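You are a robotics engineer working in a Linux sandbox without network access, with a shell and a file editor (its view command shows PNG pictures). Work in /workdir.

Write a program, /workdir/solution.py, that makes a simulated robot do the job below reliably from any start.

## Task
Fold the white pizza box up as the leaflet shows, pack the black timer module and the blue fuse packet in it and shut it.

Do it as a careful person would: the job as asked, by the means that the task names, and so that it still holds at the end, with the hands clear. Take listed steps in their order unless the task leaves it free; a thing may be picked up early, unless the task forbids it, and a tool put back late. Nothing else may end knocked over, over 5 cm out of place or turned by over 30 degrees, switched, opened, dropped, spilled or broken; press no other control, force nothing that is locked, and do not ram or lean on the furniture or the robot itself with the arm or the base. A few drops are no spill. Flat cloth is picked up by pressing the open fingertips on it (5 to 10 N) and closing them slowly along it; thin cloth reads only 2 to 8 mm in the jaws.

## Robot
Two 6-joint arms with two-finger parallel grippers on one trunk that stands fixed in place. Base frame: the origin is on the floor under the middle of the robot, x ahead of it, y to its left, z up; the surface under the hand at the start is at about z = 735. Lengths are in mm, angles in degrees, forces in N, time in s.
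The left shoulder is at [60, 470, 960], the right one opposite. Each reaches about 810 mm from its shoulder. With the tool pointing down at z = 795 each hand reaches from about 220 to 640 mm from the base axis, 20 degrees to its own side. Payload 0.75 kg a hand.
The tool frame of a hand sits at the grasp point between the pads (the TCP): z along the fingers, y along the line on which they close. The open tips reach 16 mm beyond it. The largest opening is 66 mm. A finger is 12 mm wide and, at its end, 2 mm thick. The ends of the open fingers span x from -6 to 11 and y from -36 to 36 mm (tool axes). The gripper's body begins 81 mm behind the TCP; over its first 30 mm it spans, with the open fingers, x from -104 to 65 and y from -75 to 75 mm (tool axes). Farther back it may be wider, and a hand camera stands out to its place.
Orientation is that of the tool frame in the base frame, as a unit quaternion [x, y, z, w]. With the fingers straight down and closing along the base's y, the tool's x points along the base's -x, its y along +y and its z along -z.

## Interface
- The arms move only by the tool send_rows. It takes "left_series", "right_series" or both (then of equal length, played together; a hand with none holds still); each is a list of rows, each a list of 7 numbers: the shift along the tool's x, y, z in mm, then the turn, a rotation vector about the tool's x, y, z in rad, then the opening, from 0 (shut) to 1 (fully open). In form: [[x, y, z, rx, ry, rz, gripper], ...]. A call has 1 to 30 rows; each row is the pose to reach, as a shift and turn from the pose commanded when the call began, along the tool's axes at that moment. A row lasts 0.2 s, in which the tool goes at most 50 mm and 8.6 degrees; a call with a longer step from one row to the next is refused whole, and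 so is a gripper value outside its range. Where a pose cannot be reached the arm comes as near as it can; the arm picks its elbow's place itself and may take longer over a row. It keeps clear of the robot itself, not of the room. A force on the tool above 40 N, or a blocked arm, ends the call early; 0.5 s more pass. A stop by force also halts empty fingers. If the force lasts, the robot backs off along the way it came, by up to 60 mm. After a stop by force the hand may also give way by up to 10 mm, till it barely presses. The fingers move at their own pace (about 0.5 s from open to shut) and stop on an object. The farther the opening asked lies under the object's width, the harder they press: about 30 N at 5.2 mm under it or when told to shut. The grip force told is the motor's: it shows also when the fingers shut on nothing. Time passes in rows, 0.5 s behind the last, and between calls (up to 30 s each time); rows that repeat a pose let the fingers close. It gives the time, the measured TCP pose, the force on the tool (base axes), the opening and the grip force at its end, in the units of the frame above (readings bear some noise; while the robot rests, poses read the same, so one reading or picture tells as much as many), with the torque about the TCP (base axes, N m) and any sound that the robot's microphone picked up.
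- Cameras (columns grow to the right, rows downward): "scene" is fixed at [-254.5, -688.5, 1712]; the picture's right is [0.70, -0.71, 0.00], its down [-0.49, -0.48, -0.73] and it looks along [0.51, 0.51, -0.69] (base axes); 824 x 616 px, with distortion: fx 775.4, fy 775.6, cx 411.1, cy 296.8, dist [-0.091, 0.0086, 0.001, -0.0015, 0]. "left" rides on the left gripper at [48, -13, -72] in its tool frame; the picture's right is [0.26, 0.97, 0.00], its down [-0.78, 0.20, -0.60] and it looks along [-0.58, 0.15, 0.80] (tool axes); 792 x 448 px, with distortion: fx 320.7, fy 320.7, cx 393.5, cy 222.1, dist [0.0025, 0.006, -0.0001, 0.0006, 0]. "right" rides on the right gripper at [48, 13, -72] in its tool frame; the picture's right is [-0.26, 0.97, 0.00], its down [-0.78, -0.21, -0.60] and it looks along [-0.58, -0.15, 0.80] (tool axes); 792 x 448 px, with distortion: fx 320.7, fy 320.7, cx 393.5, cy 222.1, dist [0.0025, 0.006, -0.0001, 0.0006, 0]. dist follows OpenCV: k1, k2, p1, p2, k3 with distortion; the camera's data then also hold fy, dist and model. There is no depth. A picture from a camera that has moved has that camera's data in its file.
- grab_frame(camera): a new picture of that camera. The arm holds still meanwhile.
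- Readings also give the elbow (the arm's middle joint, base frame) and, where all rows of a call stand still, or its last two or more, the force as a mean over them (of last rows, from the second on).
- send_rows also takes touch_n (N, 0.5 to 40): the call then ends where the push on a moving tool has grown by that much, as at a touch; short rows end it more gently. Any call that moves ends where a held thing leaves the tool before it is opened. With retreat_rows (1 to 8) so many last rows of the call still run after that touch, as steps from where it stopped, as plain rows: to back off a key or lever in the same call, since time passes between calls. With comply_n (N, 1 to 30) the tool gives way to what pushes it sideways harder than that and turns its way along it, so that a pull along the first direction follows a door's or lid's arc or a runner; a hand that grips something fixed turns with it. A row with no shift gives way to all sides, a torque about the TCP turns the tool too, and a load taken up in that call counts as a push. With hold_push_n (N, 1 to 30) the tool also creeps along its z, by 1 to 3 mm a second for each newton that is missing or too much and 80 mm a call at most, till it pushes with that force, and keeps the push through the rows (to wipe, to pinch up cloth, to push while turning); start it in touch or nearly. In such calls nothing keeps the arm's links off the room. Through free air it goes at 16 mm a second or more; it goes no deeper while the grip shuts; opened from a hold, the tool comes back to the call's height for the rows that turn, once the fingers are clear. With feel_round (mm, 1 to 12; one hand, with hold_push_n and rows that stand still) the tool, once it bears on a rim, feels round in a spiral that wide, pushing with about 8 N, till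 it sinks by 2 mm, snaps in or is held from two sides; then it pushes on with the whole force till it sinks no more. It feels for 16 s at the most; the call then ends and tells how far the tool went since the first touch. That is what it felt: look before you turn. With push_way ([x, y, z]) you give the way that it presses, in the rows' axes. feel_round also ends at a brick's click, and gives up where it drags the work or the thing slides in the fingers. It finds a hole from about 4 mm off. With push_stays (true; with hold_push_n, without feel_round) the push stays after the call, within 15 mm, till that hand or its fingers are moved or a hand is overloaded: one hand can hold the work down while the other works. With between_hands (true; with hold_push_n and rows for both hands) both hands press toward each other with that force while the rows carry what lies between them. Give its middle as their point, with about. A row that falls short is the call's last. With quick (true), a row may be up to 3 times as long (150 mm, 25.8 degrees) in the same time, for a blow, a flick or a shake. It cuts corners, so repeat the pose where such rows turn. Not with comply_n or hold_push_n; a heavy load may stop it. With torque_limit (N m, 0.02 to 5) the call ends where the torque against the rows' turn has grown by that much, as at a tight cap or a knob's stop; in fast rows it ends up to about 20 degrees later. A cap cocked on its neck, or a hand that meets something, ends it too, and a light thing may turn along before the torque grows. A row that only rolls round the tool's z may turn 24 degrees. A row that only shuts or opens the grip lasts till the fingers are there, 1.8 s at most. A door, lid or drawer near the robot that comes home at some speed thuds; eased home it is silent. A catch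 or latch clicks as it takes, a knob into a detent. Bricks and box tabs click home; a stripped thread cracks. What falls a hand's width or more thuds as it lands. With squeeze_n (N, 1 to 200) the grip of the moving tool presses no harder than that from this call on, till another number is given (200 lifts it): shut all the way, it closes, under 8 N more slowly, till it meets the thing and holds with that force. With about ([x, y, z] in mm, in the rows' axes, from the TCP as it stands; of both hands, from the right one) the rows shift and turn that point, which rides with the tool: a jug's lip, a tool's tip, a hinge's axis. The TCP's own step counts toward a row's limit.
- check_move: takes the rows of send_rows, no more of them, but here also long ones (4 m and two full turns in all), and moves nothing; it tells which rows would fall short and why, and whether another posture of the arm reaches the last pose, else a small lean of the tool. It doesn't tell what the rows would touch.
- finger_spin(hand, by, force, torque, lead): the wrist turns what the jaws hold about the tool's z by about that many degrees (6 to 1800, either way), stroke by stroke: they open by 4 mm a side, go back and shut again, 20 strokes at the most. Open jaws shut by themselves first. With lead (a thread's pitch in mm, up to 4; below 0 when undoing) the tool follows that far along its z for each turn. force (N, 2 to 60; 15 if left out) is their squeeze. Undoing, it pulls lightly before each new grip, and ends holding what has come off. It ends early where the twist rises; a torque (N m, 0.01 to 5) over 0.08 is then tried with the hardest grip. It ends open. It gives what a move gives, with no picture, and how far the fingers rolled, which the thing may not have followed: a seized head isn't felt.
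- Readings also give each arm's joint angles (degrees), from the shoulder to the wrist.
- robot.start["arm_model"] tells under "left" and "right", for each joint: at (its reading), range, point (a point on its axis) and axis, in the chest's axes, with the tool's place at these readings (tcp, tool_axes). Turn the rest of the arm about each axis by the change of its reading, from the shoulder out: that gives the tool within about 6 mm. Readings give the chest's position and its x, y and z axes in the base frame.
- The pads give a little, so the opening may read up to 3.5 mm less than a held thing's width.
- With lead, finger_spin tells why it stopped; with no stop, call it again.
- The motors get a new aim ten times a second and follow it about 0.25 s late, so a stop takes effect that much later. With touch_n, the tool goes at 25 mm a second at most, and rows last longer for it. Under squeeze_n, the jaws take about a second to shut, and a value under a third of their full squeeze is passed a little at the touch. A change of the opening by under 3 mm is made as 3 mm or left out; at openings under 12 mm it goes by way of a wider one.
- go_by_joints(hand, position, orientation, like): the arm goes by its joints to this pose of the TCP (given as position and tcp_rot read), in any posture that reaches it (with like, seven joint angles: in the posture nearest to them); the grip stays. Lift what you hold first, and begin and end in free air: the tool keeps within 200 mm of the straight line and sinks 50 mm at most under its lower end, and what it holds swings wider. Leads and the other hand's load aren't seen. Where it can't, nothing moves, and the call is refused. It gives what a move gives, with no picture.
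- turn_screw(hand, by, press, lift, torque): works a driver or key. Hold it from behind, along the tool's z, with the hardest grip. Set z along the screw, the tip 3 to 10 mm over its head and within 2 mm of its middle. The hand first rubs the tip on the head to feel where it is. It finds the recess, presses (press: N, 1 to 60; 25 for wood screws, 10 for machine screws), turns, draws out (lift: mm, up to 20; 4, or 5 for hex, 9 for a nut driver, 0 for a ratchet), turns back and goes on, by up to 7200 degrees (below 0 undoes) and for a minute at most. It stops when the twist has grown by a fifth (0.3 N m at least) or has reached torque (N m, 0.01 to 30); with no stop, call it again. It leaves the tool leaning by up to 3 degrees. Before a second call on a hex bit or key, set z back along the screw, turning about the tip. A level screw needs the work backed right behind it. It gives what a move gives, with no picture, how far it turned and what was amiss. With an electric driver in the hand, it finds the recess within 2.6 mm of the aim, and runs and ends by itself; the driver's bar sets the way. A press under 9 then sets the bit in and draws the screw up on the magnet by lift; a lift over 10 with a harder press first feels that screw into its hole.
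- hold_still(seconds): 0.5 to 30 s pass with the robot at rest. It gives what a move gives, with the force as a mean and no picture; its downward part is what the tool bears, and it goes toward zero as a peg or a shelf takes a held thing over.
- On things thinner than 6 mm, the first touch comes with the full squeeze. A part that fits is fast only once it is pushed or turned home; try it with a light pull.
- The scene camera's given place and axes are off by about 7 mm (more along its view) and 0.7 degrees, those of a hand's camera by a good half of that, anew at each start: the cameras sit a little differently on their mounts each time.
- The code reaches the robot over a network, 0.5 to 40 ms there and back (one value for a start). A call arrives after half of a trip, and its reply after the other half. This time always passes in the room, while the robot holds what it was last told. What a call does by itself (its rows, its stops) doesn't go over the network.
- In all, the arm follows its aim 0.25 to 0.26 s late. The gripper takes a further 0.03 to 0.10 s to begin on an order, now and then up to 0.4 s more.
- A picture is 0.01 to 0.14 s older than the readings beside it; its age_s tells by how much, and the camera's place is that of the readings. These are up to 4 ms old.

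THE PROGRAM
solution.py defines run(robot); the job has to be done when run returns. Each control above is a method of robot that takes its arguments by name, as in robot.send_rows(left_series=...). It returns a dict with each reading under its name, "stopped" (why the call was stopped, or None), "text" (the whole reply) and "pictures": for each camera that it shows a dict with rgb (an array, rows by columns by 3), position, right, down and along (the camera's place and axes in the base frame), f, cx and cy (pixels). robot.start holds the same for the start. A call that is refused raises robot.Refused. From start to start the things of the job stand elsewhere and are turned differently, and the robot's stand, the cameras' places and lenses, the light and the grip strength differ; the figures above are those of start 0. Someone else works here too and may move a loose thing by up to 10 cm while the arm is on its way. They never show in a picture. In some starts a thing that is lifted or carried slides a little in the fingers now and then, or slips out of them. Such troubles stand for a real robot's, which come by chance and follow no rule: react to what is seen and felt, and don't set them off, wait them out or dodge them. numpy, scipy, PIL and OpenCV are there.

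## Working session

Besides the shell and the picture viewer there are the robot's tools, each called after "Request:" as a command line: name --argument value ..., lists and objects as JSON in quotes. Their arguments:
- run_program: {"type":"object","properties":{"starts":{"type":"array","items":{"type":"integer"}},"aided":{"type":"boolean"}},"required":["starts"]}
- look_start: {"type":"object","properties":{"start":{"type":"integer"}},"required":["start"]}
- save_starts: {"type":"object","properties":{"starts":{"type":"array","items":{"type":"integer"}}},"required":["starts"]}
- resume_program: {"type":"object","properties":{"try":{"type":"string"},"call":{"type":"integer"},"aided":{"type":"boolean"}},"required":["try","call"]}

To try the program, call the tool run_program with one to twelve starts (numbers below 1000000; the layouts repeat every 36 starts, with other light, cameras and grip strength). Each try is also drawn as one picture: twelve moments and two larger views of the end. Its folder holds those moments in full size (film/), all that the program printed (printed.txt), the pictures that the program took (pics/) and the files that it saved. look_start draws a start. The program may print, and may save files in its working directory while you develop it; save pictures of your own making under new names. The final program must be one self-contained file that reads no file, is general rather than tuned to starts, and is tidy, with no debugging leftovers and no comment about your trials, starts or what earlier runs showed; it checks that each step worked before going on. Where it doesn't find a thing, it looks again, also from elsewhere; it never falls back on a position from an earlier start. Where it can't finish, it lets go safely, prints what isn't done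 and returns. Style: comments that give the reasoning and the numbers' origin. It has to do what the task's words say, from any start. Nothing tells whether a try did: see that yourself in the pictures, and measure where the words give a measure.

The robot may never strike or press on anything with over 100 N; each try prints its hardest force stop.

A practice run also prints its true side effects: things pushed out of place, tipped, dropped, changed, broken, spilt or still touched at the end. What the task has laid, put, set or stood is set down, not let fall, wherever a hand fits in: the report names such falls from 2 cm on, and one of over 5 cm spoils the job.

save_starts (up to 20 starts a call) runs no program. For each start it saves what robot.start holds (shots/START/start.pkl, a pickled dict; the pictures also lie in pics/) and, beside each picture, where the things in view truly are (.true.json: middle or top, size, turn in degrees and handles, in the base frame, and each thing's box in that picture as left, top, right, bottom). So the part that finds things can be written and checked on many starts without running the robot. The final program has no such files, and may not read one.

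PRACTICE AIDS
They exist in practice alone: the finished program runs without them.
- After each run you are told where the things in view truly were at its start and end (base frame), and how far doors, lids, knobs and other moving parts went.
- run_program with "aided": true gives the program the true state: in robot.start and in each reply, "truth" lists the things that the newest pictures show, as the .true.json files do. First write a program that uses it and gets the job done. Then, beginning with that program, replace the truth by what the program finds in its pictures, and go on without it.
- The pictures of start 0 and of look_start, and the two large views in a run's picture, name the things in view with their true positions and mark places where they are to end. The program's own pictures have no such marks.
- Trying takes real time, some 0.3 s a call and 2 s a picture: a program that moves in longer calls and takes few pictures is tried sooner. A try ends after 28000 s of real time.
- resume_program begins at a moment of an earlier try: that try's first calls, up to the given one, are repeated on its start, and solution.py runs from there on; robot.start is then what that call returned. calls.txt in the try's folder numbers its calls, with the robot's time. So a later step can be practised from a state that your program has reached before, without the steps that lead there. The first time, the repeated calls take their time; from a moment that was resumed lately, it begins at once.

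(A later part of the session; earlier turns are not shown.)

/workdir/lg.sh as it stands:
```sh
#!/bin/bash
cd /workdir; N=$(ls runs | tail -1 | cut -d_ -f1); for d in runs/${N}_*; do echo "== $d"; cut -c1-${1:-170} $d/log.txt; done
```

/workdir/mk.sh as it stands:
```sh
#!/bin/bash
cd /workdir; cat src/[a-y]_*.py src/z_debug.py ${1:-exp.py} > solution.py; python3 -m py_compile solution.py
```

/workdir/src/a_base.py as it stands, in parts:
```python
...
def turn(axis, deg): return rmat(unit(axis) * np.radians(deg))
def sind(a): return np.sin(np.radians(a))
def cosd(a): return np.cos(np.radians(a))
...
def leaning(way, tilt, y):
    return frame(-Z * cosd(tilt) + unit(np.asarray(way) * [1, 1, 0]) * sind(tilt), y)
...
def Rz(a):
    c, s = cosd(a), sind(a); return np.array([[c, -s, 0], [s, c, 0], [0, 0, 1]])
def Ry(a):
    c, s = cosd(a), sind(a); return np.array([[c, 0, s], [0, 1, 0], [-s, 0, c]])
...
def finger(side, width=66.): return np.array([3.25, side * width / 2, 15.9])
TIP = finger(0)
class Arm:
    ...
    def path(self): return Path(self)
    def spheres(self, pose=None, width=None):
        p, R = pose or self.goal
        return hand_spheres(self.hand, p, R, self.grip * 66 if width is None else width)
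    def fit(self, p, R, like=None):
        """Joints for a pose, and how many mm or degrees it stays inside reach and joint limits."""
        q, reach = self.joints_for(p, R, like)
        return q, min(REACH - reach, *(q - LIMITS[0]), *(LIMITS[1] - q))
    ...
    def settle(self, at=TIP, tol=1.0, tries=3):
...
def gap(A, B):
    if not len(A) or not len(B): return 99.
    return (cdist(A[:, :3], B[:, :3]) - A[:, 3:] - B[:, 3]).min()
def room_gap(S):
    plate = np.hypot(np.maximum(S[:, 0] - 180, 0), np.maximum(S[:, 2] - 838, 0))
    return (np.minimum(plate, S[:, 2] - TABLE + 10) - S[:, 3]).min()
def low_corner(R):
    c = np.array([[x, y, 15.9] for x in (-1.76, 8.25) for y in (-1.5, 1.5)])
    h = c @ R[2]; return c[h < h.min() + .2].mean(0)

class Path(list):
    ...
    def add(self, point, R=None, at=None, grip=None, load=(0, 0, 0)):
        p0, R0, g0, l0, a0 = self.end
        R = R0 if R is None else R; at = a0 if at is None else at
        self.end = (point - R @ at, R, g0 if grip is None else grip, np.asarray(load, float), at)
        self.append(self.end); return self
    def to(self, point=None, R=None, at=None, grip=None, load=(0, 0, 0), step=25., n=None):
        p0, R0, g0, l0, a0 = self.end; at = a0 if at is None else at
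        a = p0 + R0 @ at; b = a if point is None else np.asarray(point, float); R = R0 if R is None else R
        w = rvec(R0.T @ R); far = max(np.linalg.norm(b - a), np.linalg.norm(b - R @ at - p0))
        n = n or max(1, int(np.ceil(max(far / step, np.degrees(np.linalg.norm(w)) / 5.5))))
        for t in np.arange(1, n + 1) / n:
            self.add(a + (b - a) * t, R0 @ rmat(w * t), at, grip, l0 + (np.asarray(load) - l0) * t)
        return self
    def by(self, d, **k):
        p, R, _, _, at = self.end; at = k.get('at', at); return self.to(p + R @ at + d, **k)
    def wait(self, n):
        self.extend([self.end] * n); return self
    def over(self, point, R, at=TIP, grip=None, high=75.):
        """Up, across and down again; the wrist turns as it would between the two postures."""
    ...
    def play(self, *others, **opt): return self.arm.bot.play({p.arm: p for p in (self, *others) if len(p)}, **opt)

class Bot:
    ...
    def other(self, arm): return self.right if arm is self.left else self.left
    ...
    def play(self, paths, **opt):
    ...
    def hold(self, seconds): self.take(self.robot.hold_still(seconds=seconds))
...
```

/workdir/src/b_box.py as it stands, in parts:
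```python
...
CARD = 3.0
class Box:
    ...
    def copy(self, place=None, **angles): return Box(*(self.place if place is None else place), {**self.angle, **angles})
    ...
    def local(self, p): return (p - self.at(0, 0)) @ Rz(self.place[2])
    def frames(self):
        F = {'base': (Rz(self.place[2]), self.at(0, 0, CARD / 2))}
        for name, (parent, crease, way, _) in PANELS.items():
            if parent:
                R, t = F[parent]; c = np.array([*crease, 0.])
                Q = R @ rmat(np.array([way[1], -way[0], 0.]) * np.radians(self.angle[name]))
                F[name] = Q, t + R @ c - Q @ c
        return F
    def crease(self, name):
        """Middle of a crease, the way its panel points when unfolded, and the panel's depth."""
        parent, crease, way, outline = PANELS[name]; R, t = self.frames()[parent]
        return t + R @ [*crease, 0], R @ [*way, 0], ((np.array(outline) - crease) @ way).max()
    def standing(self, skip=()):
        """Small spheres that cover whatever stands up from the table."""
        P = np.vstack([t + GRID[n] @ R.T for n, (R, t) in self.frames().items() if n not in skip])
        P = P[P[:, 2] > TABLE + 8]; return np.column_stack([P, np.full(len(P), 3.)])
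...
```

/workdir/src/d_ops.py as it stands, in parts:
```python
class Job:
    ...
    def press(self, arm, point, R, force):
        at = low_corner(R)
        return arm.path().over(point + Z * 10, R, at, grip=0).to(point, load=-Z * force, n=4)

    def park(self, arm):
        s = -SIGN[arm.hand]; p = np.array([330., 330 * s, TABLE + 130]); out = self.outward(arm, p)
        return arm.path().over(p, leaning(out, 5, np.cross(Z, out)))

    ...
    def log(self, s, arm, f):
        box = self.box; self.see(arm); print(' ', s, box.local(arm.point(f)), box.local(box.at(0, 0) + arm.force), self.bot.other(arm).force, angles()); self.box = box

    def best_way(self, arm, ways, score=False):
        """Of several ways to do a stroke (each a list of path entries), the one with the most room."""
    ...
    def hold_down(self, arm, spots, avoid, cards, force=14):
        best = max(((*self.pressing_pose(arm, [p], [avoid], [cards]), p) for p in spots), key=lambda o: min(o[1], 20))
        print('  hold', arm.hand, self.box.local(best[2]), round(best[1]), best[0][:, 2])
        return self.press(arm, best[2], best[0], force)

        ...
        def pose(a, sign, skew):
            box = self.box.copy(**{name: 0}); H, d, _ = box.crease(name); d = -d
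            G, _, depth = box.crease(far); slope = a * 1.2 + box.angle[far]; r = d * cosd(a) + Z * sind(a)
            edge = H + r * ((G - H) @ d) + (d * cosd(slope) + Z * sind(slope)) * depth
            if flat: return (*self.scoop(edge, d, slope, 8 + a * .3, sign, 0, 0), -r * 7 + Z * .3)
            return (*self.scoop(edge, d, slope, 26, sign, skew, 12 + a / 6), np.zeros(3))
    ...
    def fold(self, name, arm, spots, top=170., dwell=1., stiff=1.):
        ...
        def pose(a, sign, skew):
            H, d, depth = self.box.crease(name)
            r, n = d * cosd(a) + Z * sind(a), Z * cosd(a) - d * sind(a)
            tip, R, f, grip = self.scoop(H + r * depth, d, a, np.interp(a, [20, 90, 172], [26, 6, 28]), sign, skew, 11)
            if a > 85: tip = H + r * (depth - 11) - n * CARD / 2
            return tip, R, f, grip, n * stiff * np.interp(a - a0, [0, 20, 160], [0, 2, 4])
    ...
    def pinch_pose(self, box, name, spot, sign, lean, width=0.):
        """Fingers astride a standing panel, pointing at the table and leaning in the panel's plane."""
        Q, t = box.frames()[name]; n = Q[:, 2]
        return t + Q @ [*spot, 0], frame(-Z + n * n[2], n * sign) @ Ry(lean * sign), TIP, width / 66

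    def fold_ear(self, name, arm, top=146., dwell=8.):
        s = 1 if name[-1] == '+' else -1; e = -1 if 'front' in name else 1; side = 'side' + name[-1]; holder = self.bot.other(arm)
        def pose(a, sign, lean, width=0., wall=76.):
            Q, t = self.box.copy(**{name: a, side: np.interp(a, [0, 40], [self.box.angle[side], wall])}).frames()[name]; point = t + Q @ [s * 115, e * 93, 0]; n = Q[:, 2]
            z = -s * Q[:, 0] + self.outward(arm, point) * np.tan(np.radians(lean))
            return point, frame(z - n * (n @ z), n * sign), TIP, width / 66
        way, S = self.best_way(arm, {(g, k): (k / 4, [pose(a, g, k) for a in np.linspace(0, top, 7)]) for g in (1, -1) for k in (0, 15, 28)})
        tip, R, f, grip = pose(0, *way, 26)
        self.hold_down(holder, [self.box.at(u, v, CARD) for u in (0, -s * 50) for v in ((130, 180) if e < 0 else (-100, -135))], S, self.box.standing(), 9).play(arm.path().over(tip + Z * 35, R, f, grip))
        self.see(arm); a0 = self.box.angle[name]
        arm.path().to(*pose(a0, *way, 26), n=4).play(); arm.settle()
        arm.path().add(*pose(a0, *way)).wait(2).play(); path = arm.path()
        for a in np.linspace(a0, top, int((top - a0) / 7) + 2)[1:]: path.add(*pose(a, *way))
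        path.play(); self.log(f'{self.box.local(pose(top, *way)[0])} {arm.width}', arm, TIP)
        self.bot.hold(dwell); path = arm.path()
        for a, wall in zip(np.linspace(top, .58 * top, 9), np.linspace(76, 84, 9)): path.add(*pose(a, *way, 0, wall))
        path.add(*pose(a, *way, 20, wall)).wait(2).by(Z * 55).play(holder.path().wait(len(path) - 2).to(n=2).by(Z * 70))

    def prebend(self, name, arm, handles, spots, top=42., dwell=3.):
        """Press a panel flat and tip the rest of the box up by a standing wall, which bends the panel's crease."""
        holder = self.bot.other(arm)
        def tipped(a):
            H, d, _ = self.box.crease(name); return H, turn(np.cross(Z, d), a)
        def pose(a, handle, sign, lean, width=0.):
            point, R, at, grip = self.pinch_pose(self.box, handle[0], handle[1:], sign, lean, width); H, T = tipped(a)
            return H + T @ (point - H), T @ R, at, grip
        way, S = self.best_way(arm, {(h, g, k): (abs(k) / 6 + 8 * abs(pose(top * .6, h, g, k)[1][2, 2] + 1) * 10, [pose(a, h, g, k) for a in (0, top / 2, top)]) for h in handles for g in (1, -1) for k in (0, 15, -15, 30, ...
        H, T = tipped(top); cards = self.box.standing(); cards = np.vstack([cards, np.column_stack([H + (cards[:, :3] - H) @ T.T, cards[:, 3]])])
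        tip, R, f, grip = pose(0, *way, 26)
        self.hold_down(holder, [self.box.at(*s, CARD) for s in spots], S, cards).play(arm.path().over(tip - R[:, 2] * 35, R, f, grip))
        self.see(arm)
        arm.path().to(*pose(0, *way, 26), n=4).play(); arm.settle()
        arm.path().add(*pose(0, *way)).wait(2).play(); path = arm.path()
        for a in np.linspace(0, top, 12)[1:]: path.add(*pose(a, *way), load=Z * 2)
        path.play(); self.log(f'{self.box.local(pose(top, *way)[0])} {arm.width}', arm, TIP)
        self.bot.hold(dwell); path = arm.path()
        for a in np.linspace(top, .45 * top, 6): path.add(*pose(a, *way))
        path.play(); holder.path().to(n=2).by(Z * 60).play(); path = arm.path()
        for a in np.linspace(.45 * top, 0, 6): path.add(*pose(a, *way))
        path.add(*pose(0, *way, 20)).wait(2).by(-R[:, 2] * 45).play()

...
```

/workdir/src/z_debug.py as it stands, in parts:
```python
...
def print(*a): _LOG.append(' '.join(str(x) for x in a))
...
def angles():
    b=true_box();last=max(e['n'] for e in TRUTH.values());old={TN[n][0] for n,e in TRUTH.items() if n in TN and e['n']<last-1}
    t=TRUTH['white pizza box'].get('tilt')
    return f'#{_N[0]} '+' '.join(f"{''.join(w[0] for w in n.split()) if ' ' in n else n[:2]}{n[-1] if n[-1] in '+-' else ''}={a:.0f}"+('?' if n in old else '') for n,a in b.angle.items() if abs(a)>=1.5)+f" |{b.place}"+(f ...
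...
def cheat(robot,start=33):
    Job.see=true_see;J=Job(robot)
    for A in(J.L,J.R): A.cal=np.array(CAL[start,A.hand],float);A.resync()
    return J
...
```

Request:
resume_program --try "036_start33" --call 237 --aided true

```text
start 33: the program ran to its end; ended at 444 s after 59 calls; force stops 0; side effects: none; picture: runs/037_start33/film.png
truly, at the start (base frame, mm): white pizza box middle [401.0, 39.0, 736.0], turned -3.0 degrees; black timer module middle [427.0, -329.0, 752.0], turned -172.0 degrees; white pizza box inside top [401.0, 41.0, 738.0], turned -3.0 degrees; blue fuse packet middle [416.0, -250.0, 752.0], turned -172.0 degrees; white pizza box left side middle [288.0, 46.0, 736.0], turned to 0.0 degrees (shut 90.0, open 0.0); white pizza box left back ear middle [293.0, 128.0, 736.0], turned to 0.0 degrees (shut 90.0, open 0.0); white pizza box back wall middle [405.0, 122.0, 736.0], turned to -0.0 degrees (shut 90.0, open 0.0); white pizza box front wall middle [396.0, -44.0, 736.0], turned to -0.0 degrees (shut 90.0, open 0.0); white pizza box left front ear middle [283.0, -39.0, 736.0], turned to -0.0 degrees (shut 90.0, open 0.0); white pizza box wall top middle [394.0, -69.0, 736.0], turned to -0.0 degrees (shut 90.0, open 0.0); white pizza box inner wall middle [393.0, -93.0, 736.0], turned to 0.0 degrees (shut 90.0, open 0.0); white pizza box left lid wing middle [308.0, 209.0, 736.0], turned to 0.0 degrees (shut 90.0, open 0.0); white pizza box lid middle [410.0, 200.0, 736.0], turned to -0.0 degrees (shut 90.0, open 0.0); white pizza box right side middle [514.0, 32.0, 736.0], turned to 0.0 degrees (shut 90.0, open 0.0); small goods board middle [421.0, -284.0, 739.0], turned -172.0 degrees; white pizza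 box right back ear middle [518.0, 115.0, 736.0], turned to 0.0 degrees (shut 90.0, open 0.0)
truly, at the end (base frame, mm): white pizza box middle [446.0, -23.0, 737.0], turned 17.0 degrees; black timer module middle [427.0, -329.0, 752.0], turned -172.0 degrees; white pizza box inside top [446.0, -21.0, 738.0], turned 17.0 degrees; blue fuse packet middle [416.0, -250.0, 752.0], turned -172.0 degrees; white pizza box lid flap middle [385.0, 182.0, 753.0], turned to 103.5 degrees (shut 90.0, open 0.0); white pizza box left lid wing middle [300.0, 105.0, 737.0], turned to 1.3 degrees (shut 90.0, open 0.0); white pizza box right back ear middle [493.0, 54.0, 758.0], turned to 86.0 degrees (shut 90.0, open 0.0); white pizza box right lid wing middle [497.0, 164.0, 737.0], turned to 1.3 degrees (shut 90.0, open 0.0); white pizza box lid middle [400.0, 132.0, 736.0], turned to 0.1 degrees (shut 90.0, open 0.0); white pizza box back wall middle [422.0, 57.0, 737.0], turned to -0.1 degrees (shut 90.0, open 0.0); white pizza box right side middle [534.0, 4.0, 758.0], turned to 89.4 degrees (shut 90.0, open 0.0); white pizza box left back ear middle [365.0, 15.0, 758.0], turned to 85.5 degrees (shut 90.0, open 0.0); white pizza box wall top middle [463.0, -79.0, 780.0], turned to 90.2 degrees (shut 90.0, open 0.0); white pizza box inner wall middle [462.0, -75.0, 758.0], turned to 88.9 degrees (shut 90.0, open 0.0); white pizza box left side middle [359.0, -49.0, 758.0], turned to 90.2 degrees (shut 90.0, open 0.0); white pizza box front wall middle [464.0, -82.0, 758.0], turned to 89.3 degrees (shut 90.0, open 0.0)
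truly, parts that move: white pizza box left side turns from 90 (shut) to 0 (open) degrees: 0 at the start, 0 to 90.8 on the way, 90.2 at the end; white pizza box left back ear turns from 90 (shut) to 0 (open) degrees: 0 at the start, 0 to 85.9 on the way, 85.5 at the end; white pizza box back wall turns from 90 (shut) to 0 (open) degrees: -0 at the start, -4.3 to 0.3 on the way, -0.1 at the end; white pizza box front wall turns from 90 (shut) to 0 (open) degrees: -0 at the start, -0 to 90.6 on the way, 89.3 at the end; white pizza box left front ear turns from 90 (shut) to 0 (open) degrees: -0 at the start, -0 to 90 on the way, 89.5 at the end; white pizza box wall top turns from 90 (shut) to 0 (open) degrees: -0 at the start, -0 to 92.3 on the way, 90.2 at the end; white pizza box inner wall turns from 90 (shut) to 0 (open) degrees: 0 at the start, 0 to 120.2 on the way, 88.9 at the end; white pizza box left lid wing turns from 90 (shut) to 0 (open) degrees: 0 at the start, 0 to 1.3 on the way, 1.3 at the end
 2, 0).tolist()))
                  ~~~~~~~~~~~~~~~~~~~~~~~~~~~^^^^^^^^^^^^^^^^^^^^^^^^^^^^^^^^^^^^^^^^^^^^^^^^^^^^^^^^^^^^^^^^^^^^^^^^^^^^^^^^^^^^^^^^^^^^^^^^^^^^^^^^^^^^^^^^^^^^^^^^^^^^^^^^^^^^^^^^^^^
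  File "solution.py", line 502, in g
    r=f(**kw);_tr(r)
           ~~~~~~~~~~~~^^
Refused: it found no way there; nothing moved
```

```bash
cd /workdir; ./lg.sh 220
```

```text
== runs/037_start33
#6 fr=90 to=92 in=88 si-=90 fe-=90 si+=90 be+=86 |[397.4  45.1  -9.1]
  open [ 16.3 -58.6  70.4] [ 0.8  1.3 -1.6] [ 1.3 -3.8 -0.8] #10 fr=89 to=90 in=89 si-=90 fe-=90 si+=90 be+=86 |[397.5  45.1  -9.1]
#12 fr=89 to=90 in=89 si-=90 fe-=90? be-=86 si+=90? be+=86 |[397.4  45.   -9.1]
slide [ 52.6 -75.   29.1] 1 [ 60. 185.   3.] [ -0. -15.   3.] 30 23
slide [ 14.8 -16.3  11.7] 1 [ 60. 185.   3.] [ -0. -15.   3.] 30 23
slide [  8.2 -10.8   8.6] 1 [ 60. 185.   3.] [ -0. -15.   3.] 30 26
slide [ 1.6 -3.8  4.5] 1 [ 60. 185.   3.] [  0. -15.   3.] 30 29
slide [ 1.8 -3.4  4.2] 1 [ 60. 185.   3.] [ -0. -15.   3.] 30 29
#28 fr=89 to=90 in=89 si-=90 fe-=90 be-=86 si+=90 be+=86 |[448.5 -26.8  16.3]
  way right (('side-', -115, 35), 1, 30) -36
  hold left [  0. 238.   3.] 30 [ 0.1 -0.3 -0.9]
  [-91.7  97.7 141.2] 2.1 [-100.6   92.5  146.4] [  3.2   4.  -10.2] [-4.1  1.5 29.5] #37 fr=89 to=90 in=89 ba=-4 fl=26 si-=89 fe-=90 be-=86 si+=90 be+=86 |[423.4  16.1  10. ] t36
#43 fr=89 to=90 in=89 fl=15 si-=90 fe-=90? be-=86 si+=90 be+=86 |[446.4 -23.9  17.1]
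  way left (1, 15) 22
  hold right [-40. 130.   3.] 25 [ 0.6  0.3 -0.8]
  top [  0.  194.8   6.7] [  2.  195.3   7. ] [0.5 2.4 8.2] [-2.7 -7.3 23.3] #50 fr=89 to=90 in=89 fl=172 si-=90 fe-=90? be-=86 si+=90 be+=86 |[446.2 -23.8  16.9]
#54 fr=89 to=90 in=89 fl=104 si-=90 fe-=90? be-=86 si+=89 be+=86 |[446.2 -22.7  16.8]
#56 fr=89 to=90 in=89 fl=104 si-=90 fe-=90? be-=86 si+=89? be+=86? |[446.2 -22.8  16.7]
  way left (('flap', -55, 240), -1, 15) 19
  hold right [106. 170.   3.] -39 [ 0.4  0.5 -0.8]
  [key] 57 right hand o row 19 (row 19: joint 2 at its end (1 is at the shoulder); short by 13.0 mm and 4.0 degrees)
Traceback (most recent call last):
  File "solution.py", line 539, in run
    try: main(_Spy(robot))
         ~~~~^^^^^^^^^^^^^
  File "solution.py", line 551, in main
    J.prebend('wing+',L,[('flap',-55,240)],[(106,170)]);J.see(L);print(angles())
    ~~~~~~~~~^^^^^^^^^^^^^^^^^^^^^^^^^^^^^^^^^^^^^^^^^^
  File "solution.py", line 447, in prebend
    self.hold_down(holder, [self.box.at(*s, CARD) for s in spots], S, cards).play(arm.path().over(tip - R[:, 2] * 35, R, f, grip))
    ~~~~~~~~~~~~~~~~~~~~~~~~~~~~~~~~~~~~~~~~~~~~~~~~~~~~~~~~~~~~~~~~~~~~~~~~~~~~~^^^^^^^^^^^^^^^^^^^^^^^^^^^^^^^^^^^^^^^^^^^^^^^^^
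  File "solution.py", line 194, in play
    def play(self, *others, **opt): return self.arm.bot.play({p.arm: p for p in (self, *others) if len(p)}, **opt)
                                           ~~~~~~~~~~~~~~~~~^^^^^^^^^^^^^^^^^^^^^^^^^^^^^^^^^^^^^^^^^^^^^^^^^^^^^^
  File "solution.py", line 219, in play
    self.left.resync(); self.right.resync()
                        ~~~~~~~~~~~~~~~~~^^
  File "solution.py", line 128, in resync
    self.command(*chain(self.hand, self.last)[:2])
    ~~~~~~~~~~~~^^^^^^^^^^^^^^^^^^^^^^^^^^^^^^^^^^
  File "solution.py", line 131, in command
    self.bot.take(self.bot.robot.go_by_joints(hand=self.hand, position=self.cp.tolist(), orientation=Rot.from_matrix(self.cR).as_quat().tolist(), like=np.insert(self.q, 2, 0).tolist()))
                  ~~~~~~~~~~~~~~~~~~~~~~~~~~~^^^^^^^^^^^^^^^^^^^^^^^^^^^^^^^^^^^^^^^^^^^^^^^^^^^^^^^^^^^^^^^^^^^^^^^^^^^^^^^^^^^^^^^^^^^^^^^^^^^^^^^^^^^^^^^^^^^^^^^^^^^^^^^^^^^^^^^^^^^
  File "solution.py", line 502, in g
    r=f(**kw);_tr(r)
Refused: it found no way there; nothing moved
```

```bash
cd /workdir; python3 - <<'E'
s=open('/workdir/src/d_ops.py').read()
old=s[s.index("        def pose(a, handle, sign, lean, width=0.):"):s.index("        H, T = tipped(top); cards")]
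new='''        def pose(a, handle, sign, lean, follow, width=0.):
            point, R, at, grip = self.pinch_pose(self.box, handle[0], handle[1:], sign, lean, width); H, T = tipped(a)
            if handle[0] == 'front': point = point + self.box.V * 3.4
            return H + T @ (point - H), tipped(a * follow)[1] @ R, at, grip
        way, S = self.best_way(arm, {(h, g, k, f): (abs(k) / 6 + 12 * (1 - f), [pose(a, h, g, k, f) for a in (0, top / 2, top)]) for h in handles for g in (1, -1) for k in (0, 15, -15, 30, -30) for f in (1, .6, .2)})
'''
s=s.replace(old,new).replace("tip, R, f, grip = pose(0, *way, 26)\n        self.hold_down(holder, [self.box.at(*s, CARD) for s in spots]","tip, R, f, grip = pose(0, *way, 30)\n        self.hold_down(holder, [self.box.at(*s, CARD) for s in spots]").replace("arm.path().to(*pose(0, *way, 26), n=4).play(); arm.settle()\n        arm.path().add(*pose(0, *way))","arm.path().to(*pose(0, *way, 30), n=4).play(); arm.settle()\n        arm.path().add(*pose(0, *way))").replace("path.add(*pose(0, *way, 20)).wait(2).by(-R","path.add(*pose(0, *way, 28)).wait(2).by(-R")
open('/workdir/src/d_ops.py','w').write(s)
E
cat > exp.py <<'E'
def main(robot):
    J=cheat(robot);J.edge=245;L,R=J.L,J.R;J.see(L);J.see(R);print(angles())
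    J.prebend('wing+',R,[('front',-65,-84)],[(106,170)],50);J.see(L);print(angles())
    J.prebend('wing-',R,[('front',65,-84)],[(-106,170)],50);J.see(L);print(angles())
    J.fold('wing+',L,[(-20,130),(-50,130),(10,125)],155,12);J.see(L);print(angles())
    J.park(L).play(J.park(R));J.see()
    J.fold('wing-',R,[(10,150),(30,170),(10,130)],155,12);J.see(R);print(angles())
    J.park(L).play(J.park(R));J.see();print(angles())
E
./mk.sh; tail -8 runs/037_start33/calls.txt
```

```text
288 431.4 s hold_still
289 434.7 s send_rows
290 434.7 s grab_frame
291 434.8 s grab_frame
292 438.9 s send_rows
293 438.9 s grab_frame
294 443.4 s send_rows
295 444.1 s go_by_joints
```

Request:
resume_program --try "037_start33" --call 293 --aided true

```text
start 33: the program ran to its end; ended at 560 s after 70 calls; force stops 0; side effects: none; picture: runs/038_start33/film.png
truly, at the start (base frame, mm): white pizza box middle [401.0, 39.0, 736.0], turned -3.0 degrees; black timer module middle [427.0, -329.0, 752.0], turned -172.0 degrees; white pizza box inside top [401.0, 41.0, 738.0], turned -3.0 degrees; blue fuse packet middle [416.0, -250.0, 752.0], turned -172.0 degrees; white pizza box left side middle [288.0, 46.0, 736.0], turned to 0.0 degrees (shut 90.0, open 0.0); white pizza box left back ear middle [293.0, 128.0, 736.0], turned to 0.0 degrees (shut 90.0, open 0.0); white pizza box back wall middle [405.0, 122.0, 736.0], turned to -0.0 degrees (shut 90.0, open 0.0); white pizza box front wall middle [396.0, -44.0, 736.0], turned to -0.0 degrees (shut 90.0, open 0.0); white pizza box left front ear middle [283.0, -39.0, 736.0], turned to -0.0 degrees (shut 90.0, open 0.0); white pizza box wall top middle [394.0, -69.0, 736.0], turned to -0.0 degrees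 (shut 90.0, open 0.0); white pizza box inner wall middle [393.0, -93.0, 736.0], turned to 0.0 degrees (shut 90.0, open 0.0); white pizza box left lid wing middle [308.0, 209.0, 736.0], turned to 0.0 degrees (shut 90.0, open 0.0); white pizza box lid middle [410.0, 200.0, 736.0], turned to -0.0 degrees (shut 90.0, open 0.0); white pizza box right side middle [514.0, 32.0, 736.0], turned to 0.0 degrees (shut 90.0, open 0.0); small goods board middle [421.0, -284.0, 739.0], turned -172.0 degrees; white pizza box right back ear middle [518.0, 115.0, 736.0], turned to 0.0 degrees (shut 90.0, open 0.0)
truly, at the end (base frame, mm): white pizza box middle [450.0, -24.0, 737.0], turned 17.0 degrees; black timer module middle [427.0, -329.0, 752.0], turned -172.0 degrees; white pizza box inside top [449.0, -23.0, 738.0], turned 17.0 degrees; blue fuse packet middle [416.0, -250.0, 752.0], turned -172.0 degrees; small goods board middle [421.0, -284.0, 739.0], turned -172.0 degrees; white pizza box lid flap middle [386.0, 180.0, 753.0], turned to 103.4 degrees (shut 90.0, open 0.0); white pizza box lid middle [402.0, 130.0, 736.0], turned to 0.0 degrees (shut 90.0, open 0.0); white pizza box left lid wing middle [318.0, 106.0, 752.0], turned to 89.2 degrees (shut 90.0, open 0.0); white pizza box right lid wing middle [482.0, 157.0, 752.0], turned to 97.1 degrees (shut 90.0, open 0.0); white pizza box wall top middle [467.0, -80.0, 780.0], turned to 82.4 degrees (shut 90.0, open 0.0); white pizza box left side middle [362.0, -52.0, 758.0], turned to 89.7 degrees (shut 90.0, open 0.0); white pizza box front wall middle [468.0, -83.0, 758.0], turned to 89.4 degrees (shut 90.0, open 0.0); white pizza box inner wall middle [466.0, -77.0, 759.0], turned to 96.5 degrees (shut 90.0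, open 0.0); yellow towel middle [609.0, -437.0, 759.0], its own corners [[627.0, -353.0, 738.0], [683.0, -443.0, 740.0], [641.0, -587.0, 748.0], [632.0, -372.0, 775.0]], 24% lying open; white pizza box back wall middle [425.0, 55.0, 737.0], turned to -0.0 degrees (shut 90.0, open 0.0); white pizza box left back ear middle [368.0, 13.0, 758.0], turned to 85.4 degrees (shut 90.0, open 0.0)
truly, parts that move: white pizza box left side turns from 90 (shut) to 0 (open) degrees: 0 at the start, 0 to 90.8 on the way, 89.7 at the end; white pizza box left back ear turns from 90 (shut) to 0 (open) degrees: 0 at the start, 0 to 85.5 on the way, 85.4 at the end; white pizza box back wall turns from 90 (shut) to 0 (open) degrees: -0 at the start, -5.8 to -0 on the way, -0 at the end; white pizza box front wall turns from 90 (shut) to 0 (open) degrees: -0 at the start, -0 to 90.6 on the way, 89.4 at the end; white pizza box left front ear turns from 90 (shut) to 0 (open) degrees: -0 at the start, -0 to 90 on the way, 89.5 at the end; white pizza box wall top turns from 90 (shut) to 0 (open) degrees: -0 at the start, -0 to 92.3 on the way, 82.4 at the end; white pizza box inner wall turns from 90 (shut) to 0 (open) degrees: 0 at the start, 0 to 96.9 on the way, 96.5 at the end; white pizza box left lid wing turns from 90 (shut) to 0 (open) degrees: 0 at the start, 0 to 152.1 on the way, 89.2 at the end
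```

```bash
cd /workdir; ./lg.sh 220
```

```text
== runs/038_start33
#6 fr=89 to=90 in=89 fl=104 si-=90 fe-=90? be-=86 |[446.2 -22.8  16.7]
  way right (('front', -65, -84), 1, -15, 0.2) 13
  hold left [106. 170.   3.] 25 [-0.3 -0.4 -0.9]
  [  6.6 -58.4 132.3] 10.0 [ -0.2 -58.5 126.5] [-9.5 -3.8 -4.9] [-2.9  0.5 22.5] #17 fr=89 to=86 in=94 ba=-6 li=11 fl=104 si-=90 fe-=90 be-=85 si+=89 be+=86 wi+=33 |[488.1  -9.7  23. ] t34
#23 fr=89 to=84 in=95 fl=104 si-=90 fe-=90 be-=85 si+=89 be+=86 wi+=16 |[446.6 -23.8  16.4]
  way right (('front', 65, -84), -1, -30, 1) 11
  hold left [-106.  170.    3.] 30 [ 0.3  0.2 -0.9]
  [ -6.5 -58.4 132.3] 8.5 [ -6.4 -56.6 136.3] [0.7 0.4 1.2] [-2.7  3.  25.5] #33 fr=90 to=84 in=97 ba=-2 fl=104 si-=90 fe-=90? be-=85 wi-=49 si+=89 fe+=90 be+=86 wi+=16 |[404.5 -36.7  12. ] t50
#39 fr=89 to=82 in=96 fl=103 si-=90 fe-=90? be-=85 wi-=21 si+=89 fe+=90 be+=86 wi+=16 |[447.1 -25.   17.1]
  way left (1, -30) 17
  hold right [-20. 130.   3.] 24 [ 0.3  0.4 -0.9]
  top [ 65.8 173.   12.9] [ 67.  172.6  13.4] [-1.2  2.2  4.2] [-2.8 -6.  23.3] #47 fr=89 to=82 in=96 fl=103 si-=90 fe-=90? be-=85 wi-=21 si+=89 fe+=90? be+=86 wi+=161 |[447.6 -24.1  17.5]
#51 fr=89 to=82 in=96 fl=103 si-=90 fe-=90? be-=85 wi-=21 si+=89 fe+=90? be+=86 wi+=97 |[448.4 -22.9  17.5]
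  way right (1, -30) 3
  hold left [ 10. 150.   3.] 12 [-0.5 -0.5 -0.8]
  top [-65.8 173.   12.8] [-67.1 174.2  16.5] [2.2 5.5 1.6] [-4.3  6.4 24.3] #64 fr=89 to=82 in=96 fl=103 si-=90 fe-=90? be-=85 wi-=152 si+=89 fe+=90? be+=86 wi+=97 |[448.3 -23.1  17.4]
#68 fr=89 to=82 in=96 fl=103 si-=90 fe-=90? be-=85 wi-=89 si+=89 fe+=90? be+=86 wi+=97 |[449.7 -24.4  17.3]
#70 fr=89 to=82 in=96 fl=103 si-=90 fe-=90? be-=85 wi-=89 si+=89? fe+=90? be+=86? wi+=97 |[449.8 -24.4  17.3]
```

```bash
cd /workdir
cat >> src/d_ops.py <<'E'

    def raise_lid(self, arm, top=90., dwell=10.):
        holder = self.bot.other(arm)
        def pose(a, s, sign, lean, follow, width=0.):
            name = 'wing' + '-+'[s > 0]; point, R, at, grip = self.pinch_pose(self.box.copy(back=0), name, (s * 105, 185), sign, lean, width)
            H = self.box.crease('back')[0]
            return H + turn(self.box.U, a) @ (point - H), turn(self.box.U, a * follow) @ R, at, grip
        way, S = self.best_way(arm, {(s, g, k, f): (12 * (.6 - f), [pose(a, s, g, k, f) for a in (0, top / 2, top)]) for s in (1, -1) for g in (1, -1) for k in (15, 30, 45) for f in (.6, .4)})
        cards = np.vstack([self.box.standing(), self.box.copy(back=90).standing()])
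        tip, R, f, grip = pose(0, *way, 26)
        self.hold_down(holder, [self.box.at(u, v, CARD) for u in (0, -30, 30) for v in (0, 15)], S, cards).play(arm.path().over(tip - R[:, 2] * 35, R, f, grip))
        self.see(arm)
        arm.path().to(*pose(0, *way, 26), n=4).play(); arm.settle()
        arm.path().add(*pose(0, *way)).wait(2).play(); path = arm.path()
        for a in np.linspace(0, top, 19)[1:]: path.add(*pose(a, *way))
        path.play(); self.log(f'{self.box.local(pose(top, *way)[0])} {arm.width}', arm, TIP)
        self.bot.hold(dwell); path = arm.path()
        for a in np.linspace(top, .55 * top, 8): path.add(*pose(a, *way))
        path.add(*pose(a, *way, 24)).wait(2).by(-pose(a, *way)[1][:, 2] * 50).play(holder.path().wait(len(path) - 2).to(n=2).by(Z * 70))

    def shut(self, arm):
        holder = self.bot.other(arm); a0 = self.box.angle['back'] + self.box.angle['lid'] * .7
        def pose(a, sign, skew):
            V = self.box.V; Q, t = self.box.copy(back=min(a, 90), lid=max(a - 90, 0)).frames()['lid']; n = Q[:, 2]
            tip = t + Q @ [0, 205, -CARD / 2]
            if a < 76: tip = t + Q @ [0, 217.7, -CARD / 2] - 12 * (V * sind(14) + Z * cosd(14))
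            R = leaning(-V, np.interp(a, [90, 180], [35, 20]), sign * V) @ Ry(skew)
            return tip, R, finger(-sign, 3) if a < 140 else TIP, 0., n * 2.5 - V * np.interp(a, [120, 160], [0, 1])
        way, S = self.best_way(arm, {(s, k): (abs(k) / 5, [pose(a, s, k) for a in (a0, 90, 135, 180)]) for s in (1, -1) for k in self.SKEWS})
        U = self.box.U; V = self.box.V; spot = self.box.at(-85, -25, 41); best = []
        S = np.vstack([arm.spheres((p - R @ at, R), 0) for p, R, at, *_ in [pose(a, *way) for a in (90, 120, 150)]])
        cards = np.vstack([self.box.copy(back=90, lid=a).standing(('side-', 'front', 'top', 'inner', 'front ear-')) for a in (0, 20, 40, 55)])
        for t in (35, 45):
            for az in (0, 20, 40):
                for roll in (0, 180):
                    w = Rz(az) @ U; R = leaning(w, t, np.cross(Z, w)) @ Rz(roll); p = spot - R @ low_corner(R); H = holder.spheres((p, R), 0)
                    best.append((min(gap(S, H), holder.fit(p, R)[1] + 10, room_gap(H) + 10, gap(H, cards) + 10, 20) - az / 10, R))
        print([round(b[0]) for b in best]); RH = max(best, key=lambda b: b[0])[1]
        tip, R, f, grip, _ = pose(a0, *way)
        self.press(holder, spot, RH, 8).play(arm.path().over(tip + V * 25 + Z * 10, R, f, grip, 150))
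        self.log('hold', holder, low_corner(RH))
        path = arm.path().to(tip, at=f, n=3); lo = a0
        for hi in (90, 120, 148, 162, 172, 180):
            for a in np.linspace(lo, hi, int((hi - lo) / 4) + 2)[1:]: path.add(*pose(a, *way))
            path.play(); self.log(f'{hi} {self.box.local(pose(hi, *way)[0])}', arm, pose(hi, *way)[2]); path = arm.path(); lo = hi
            if hi == 148: holder.path().to(n=2).by(Z * 15 - U * 5).by(-U * 40 + Z * 20).play()
        for F in (8, 16):
            arm.path().to(load=-Z * F - V * 2, n=2).wait(2).play(); self.log(f'press {F}', arm, TIP)
        self.bot.hold(10); arm.path().to(n=2).by(Z * 8, n=3).play(); self.log('8 up', arm, TIP)
        arm.path().by(Z * 25, n=5).play(); self.log('33 up', arm, TIP)
E
cat > exp.py <<'E'
def main(robot):
    J=cheat(robot);J.edge=245;L,R=J.L,J.R;J.see(L);J.see(R);print(angles())
    J.raise_lid(L);J.see(L);print(angles())
    J.park(L).play(J.park(R));J.see();print(angles())
    J.shut(L);J.see(L);print(angles())
E
./mk.sh; tail -2 runs/038_start33/calls.txt
```

```text
362 559.9 s send_rows
363 560.0 s grab_frame
```

Request:
resume_program --try "038_start33" --call 363 --aided true

```text
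start 33: the program ran to its end; ended at 633 s after 58 calls; force stops 0; side effects: ship box lid is still touched; picture: runs/039_start33/film.png
truly, at the start (base frame, mm): white pizza box middle [401.0, 39.0, 736.0], turned -3.0 degrees; black timer module middle [427.0, -329.0, 752.0], turned -172.0 degrees; white pizza box inside top [401.0, 41.0, 738.0], turned -3.0 degrees; blue fuse packet middle [416.0, -250.0, 752.0], turned -172.0 degrees; white pizza box left side middle [288.0, 46.0, 736.0], turned to 0.0 degrees (shut 90.0, open 0.0); white pizza box left back ear middle [293.0, 128.0, 736.0], turned to 0.0 degrees (shut 90.0, open 0.0); white pizza box back wall middle [405.0, 122.0, 736.0], turned to -0.0 degrees (shut 90.0, open 0.0); white pizza box front wall middle [396.0, -44.0, 736.0], turned to -0.0 degrees (shut 90.0, open 0.0); white pizza box left front ear middle [283.0, -39.0, 736.0], turned to -0.0 degrees (shut 90.0, open 0.0); white pizza box wall top middle [394.0, -69.0, 736.0], turned to -0.0 degrees (shut 90.0, open 0.0); white pizza box inner wall middle [393.0, -93.0, 736.0], turned to 0.0 degrees (shut 90.0, open 0.0); white pizza box left lid wing middle [308.0, 209.0, 736.0], turned to 0.0 degrees (shut 90.0, open 0.0); white pizza box lid middle [410.0, 200.0, 736.0], turned to -0.0 degrees (shut 90.0, open 0.0); white pizza box right side middle [514.0, 32.0, 736.0], turned to 0.0 degrees (shut 90.0, open 0.0); small goods board middle [421.0, -284.0, 739.0], turned -172.0 degrees; white pizza box right back ear middle [518.0, 115.0, 736.0], turned to 0.0 degrees (shut 90.0, open 0.0)
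truly, at the end (base frame, mm): white pizza box middle [466.0, -36.0, 736.0], turned 14.0 degrees; blue fuse packet middle [416.0, -250.0, 752.0], turned -172.0 degrees; white pizza box lid flap middle [476.0, -77.0, 802.0], turned to 103.3 degrees (shut 90.0, open 0.0); white pizza box lid middle [463.0, -24.0, 799.0], turned to 74.9 degrees (shut 90.0, open 0.0); white pizza box wall top middle [480.0, -93.0, 780.0], turned to 82.4 degrees (shut 90.0, open 0.0); white pizza box inner wall middle [479.0, -89.0, 759.0], turned to 96.6 degrees (shut 90.0, open 0.0); white pizza box left lid wing middle [380.0, -52.0, 785.0], turned to 89.3 degrees (shut 90.0, open 0.0); white pizza box front wall middle [481.0, -96.0, 758.0], turned to 89.4 degrees (shut 90.0, open 0.0); white pizza box left side middle [378.0, -57.0, 758.0], turned to 91.5 degrees (shut 90.0, open 0.0); white pizza box back wall middle [451.0, 26.0, 758.0], turned to 84.6 degrees (shut 90.0, open 0.0); white pizza box right side middle [555.0, -14.0, 758.0], turned to 89.6 degrees (shut 90.0, open 0.0); small goods board middle [421.0, -284.0, 739.0], turned -172.0 degrees; box leaflet middle [786.0, -7.0, 868.0], turned -108.0 degrees; yellow towel middle [609.0, -437.0, 759.0], its own corners [[627.0, -353.0, 738.0], [683.0, -443.0, 740.0], [641.0, -587.0, 748.0], [632.0, -372.0, 775.0]], 24% lying open
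truly, parts that move: white pizza box left side turns from 90 (shut) to 0 (open) degrees: 0 at the start, 0 to 91.6 on the way, 91.5 at the end; white pizza box left back ear turns from 90 (shut) to 0 (open) degrees: 0 at the start, 0 to 90.1 on the way, 89.3 at the end; white pizza box back wall turns from 90 (shut) to 0 (open) degrees: -0 at the start, -5.8 to 90.6 on the way, 84.6 at the end; white pizza box front wall turns from 90 (shut) to 0 (open) degrees: -0 at the start, -0 to 89.5 on the way, 89.4 at the end; white pizza box left front ear turns from 90 (shut) to 0 (open) degrees: -0 at the start, -0 to -0 on the way, -0 at the end; white pizza box wall top turns from 90 (shut) to 0 (open) degrees: -0 at the start, -0 to 90.2 on the way, 82.4 at the end; white pizza box inner wall turns from 90 (shut) to 0 (open) degrees: 0 at the start, 0 to 96.9 on the way, 96.6 at the end; white pizza box left lid wing turns from 90 (shut) to 0 (open) degrees: 0 at the start, 0 to 152.1 on the way, 89.3 at the end
```

```bash
cd /workdir; ./lg.sh 220
```

```text
== runs/039_start33
#6 fr=89 to=82 in=96 fl=103 si-=90 be-=85 wi-=89 wi+=97 |[449.8 -24.4  17.3]
  way left (1, 1, 45, 0.4) -8
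  hold right [30.  0.  3.] 13 [ 0.3  0.4 -0.9]
  [ 84.7  43.5 125. ] 2.4 [ 89.2  49.2 124.6] [-4.2 11.1  1.7] [-2.4 -2.3 22.5] #15 fr=89 to=82 in=96? ba=86 li=-2 fl=154 si-=90 be-=89 wi-=89 si+=89 fe+=90? be+=89 wi+=93 |[451.4 -24.7  16.7]
#19 fr=89 to=82 in=97 ba=40 fl=104 si-=90 be-=86 wi-=89 si+=89 fe+=90? be+=87 wi+=96 |[450.5 -22.9  18.1]
#21 fr=89 to=82 in=97 ba=40 fl=104 si-=90 be-=86 wi-=89 si+=89? fe+=90? be+=87? wi+=96 |[450.4 -23.   18. ]
  way left (-1, 30) 6
[-25, -25, -31, -27, -32, -20, -21, -16, -18, -12, -16, -1]
  hold [-86.5 -27.1  42.1] [-3.6 -2.9 17. ] [ 1.  -1.8  1.2] #24 fr=89 to=82 in=97 ba=40 fl=104 si-=91 be-=87 wi-=89 si+=89 fe+=90? be+=86 wi+=96 |[449.8 -23.6  17.8]
  90 [  0.  63. 145.] [ -2.9  60.7 146.5] [-1.3  5.1  0.5] [-1.6 -2.8 16.1] #27 fr=89 to=82 in=96 ba=87 li=6 fl=104 si-=92 be-=89 wi-=89 si+=89 fe+=90? be+=89 wi+=96 |[450.8 -24.4  17.1]
  120 [ -0.   12.6 132.3] [ -1.8  12.1 132.2] [-0.4  7.   0.2] [-1.8 -2.4 16. ] #30 fr=89 to=82 in=96 ba=91 li=30 fl=104 si-=92 be-=90 wi-=89 si+=89 fe+=90? be+=90 wi+=96 |[450.7 -24.5  17. ]
  148 [ -0.  -22.8  99.1] [ -0.4 -23.7 102.5] [-1.7  7.5  6.8] [-0.7  0.  13.7] #33 fr=89 to=82 in=97 ba=91 li=55 fl=104 si-=91 be-=90 wi-=96 si+=89 fe+=90? be+=90? wi+=96? |[455.6 -29.8  13.1]
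  162 [ -0.  -33.4  77.1] [ -2.  -35.2  80.9] [-2.2  9.9  6.2] [ 1.4 -2.7 -5.4] #37 fr=89 to=82 in=97 ba=91 li=69 fl=104 si-=92 be-=90 wi-=89 si+=89 fe+=90? be+=90? wi+=96? |[457.4 -33.   12.6]
  172 [  0.  -37.6  60.1] [  1.1 -41.4  73.7] [ 0.9 14.  12.8] [ 1.2 -8.6 -9.6] #40 fr=89 to=82 in=97 ba=91 li=74 fl=103 si-=92 be-=90 wi-=89 si+=89 fe+=90? be+=90? wi+=96? |[461.8 -36.   12.9]
  180 [ -0.  -38.8  46.2] [  5.8 -39.7  55.9] [ 1.  14.2 11.6] [ 0.2 -8.6 -9.1] #43 fr=89 to=82 in=97 ba=91 li=85 fl=103 si-=92 be-=90 wi-=89 si+=89 fe+=90? be+=90? wi+=96? |[464.9 -31.6  13.1]
  press 8 [  7.7 -36.6  48.1] [ 4.7  2.4 12.2] [-1.5 -6.3 -9.5] #46 fr=89 to=82 in=97 ba=90 li=90 fl=103 si-=92 be-=90 wi-=89 si+=89 fe+=90? be+=90? wi+=96? |[465.1 -28.1  13.3]
  press 16 [  8.3 -33.9  42.2] [ 3.9 -1.  19.8] [-1.  -5.8 -9.5] #49 fr=89 to=82 in=97 ba=90 li=94 fl=104 si-=92 be-=90 wi-=89 si+=90 fe+=90? be+=90? wi+=96? |[464.7 -25.9  13.2]
  8 up [ 12.3 -34.3  55.2] [ 1.6  2.1 -2.1] [-1.5 -3.  -2.4] #53 fr=89 to=82 in=97 ba=87 li=88 fl=103 si-=92 be-=89 wi-=89 si+=90 fe+=90? be+=90? wi+=96? |[468.3 -26.1  13.6]
  33 up [  5.6 -37.2  80.9] [ 0.5 -0.9 -2. ] [ 0.8  0.5 -1.6] #56 fr=89 to=82 in=97 ba=85 li=75 fl=103 si-=92 be-=89 wi-=89 si+=90 fe+=90? be+=90? wi+=96? |[466.1 -35.9  13.7]
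#58 fr=89 to=82 in=97 ba=85 li=75 fl=103 si-=92 be-=89 wi-=89 si+=90 fe+=90? be+=90? wi+=96? |[466.1 -35.9  13.7]
```

```bash
cd /workdir
S=$(ls runs/039_start33/pics/*scene.png | tail -12); set -- $S; python3 - $1 $4 $8 ${12} <<'E'
import sys
from PIL import Image
W=Image.new('RGB',(1600,1200))
for k,f in enumerate(sys.argv[1:]): W.paste(Image.open(f).crop((240,130,640,430)).resize((800,600),Image.LANCZOS),(k%2*800,k//2*600))
W.resize((1200,900)).save('/workdir/tmp/m.png')
E
```

```text
(no output)
```

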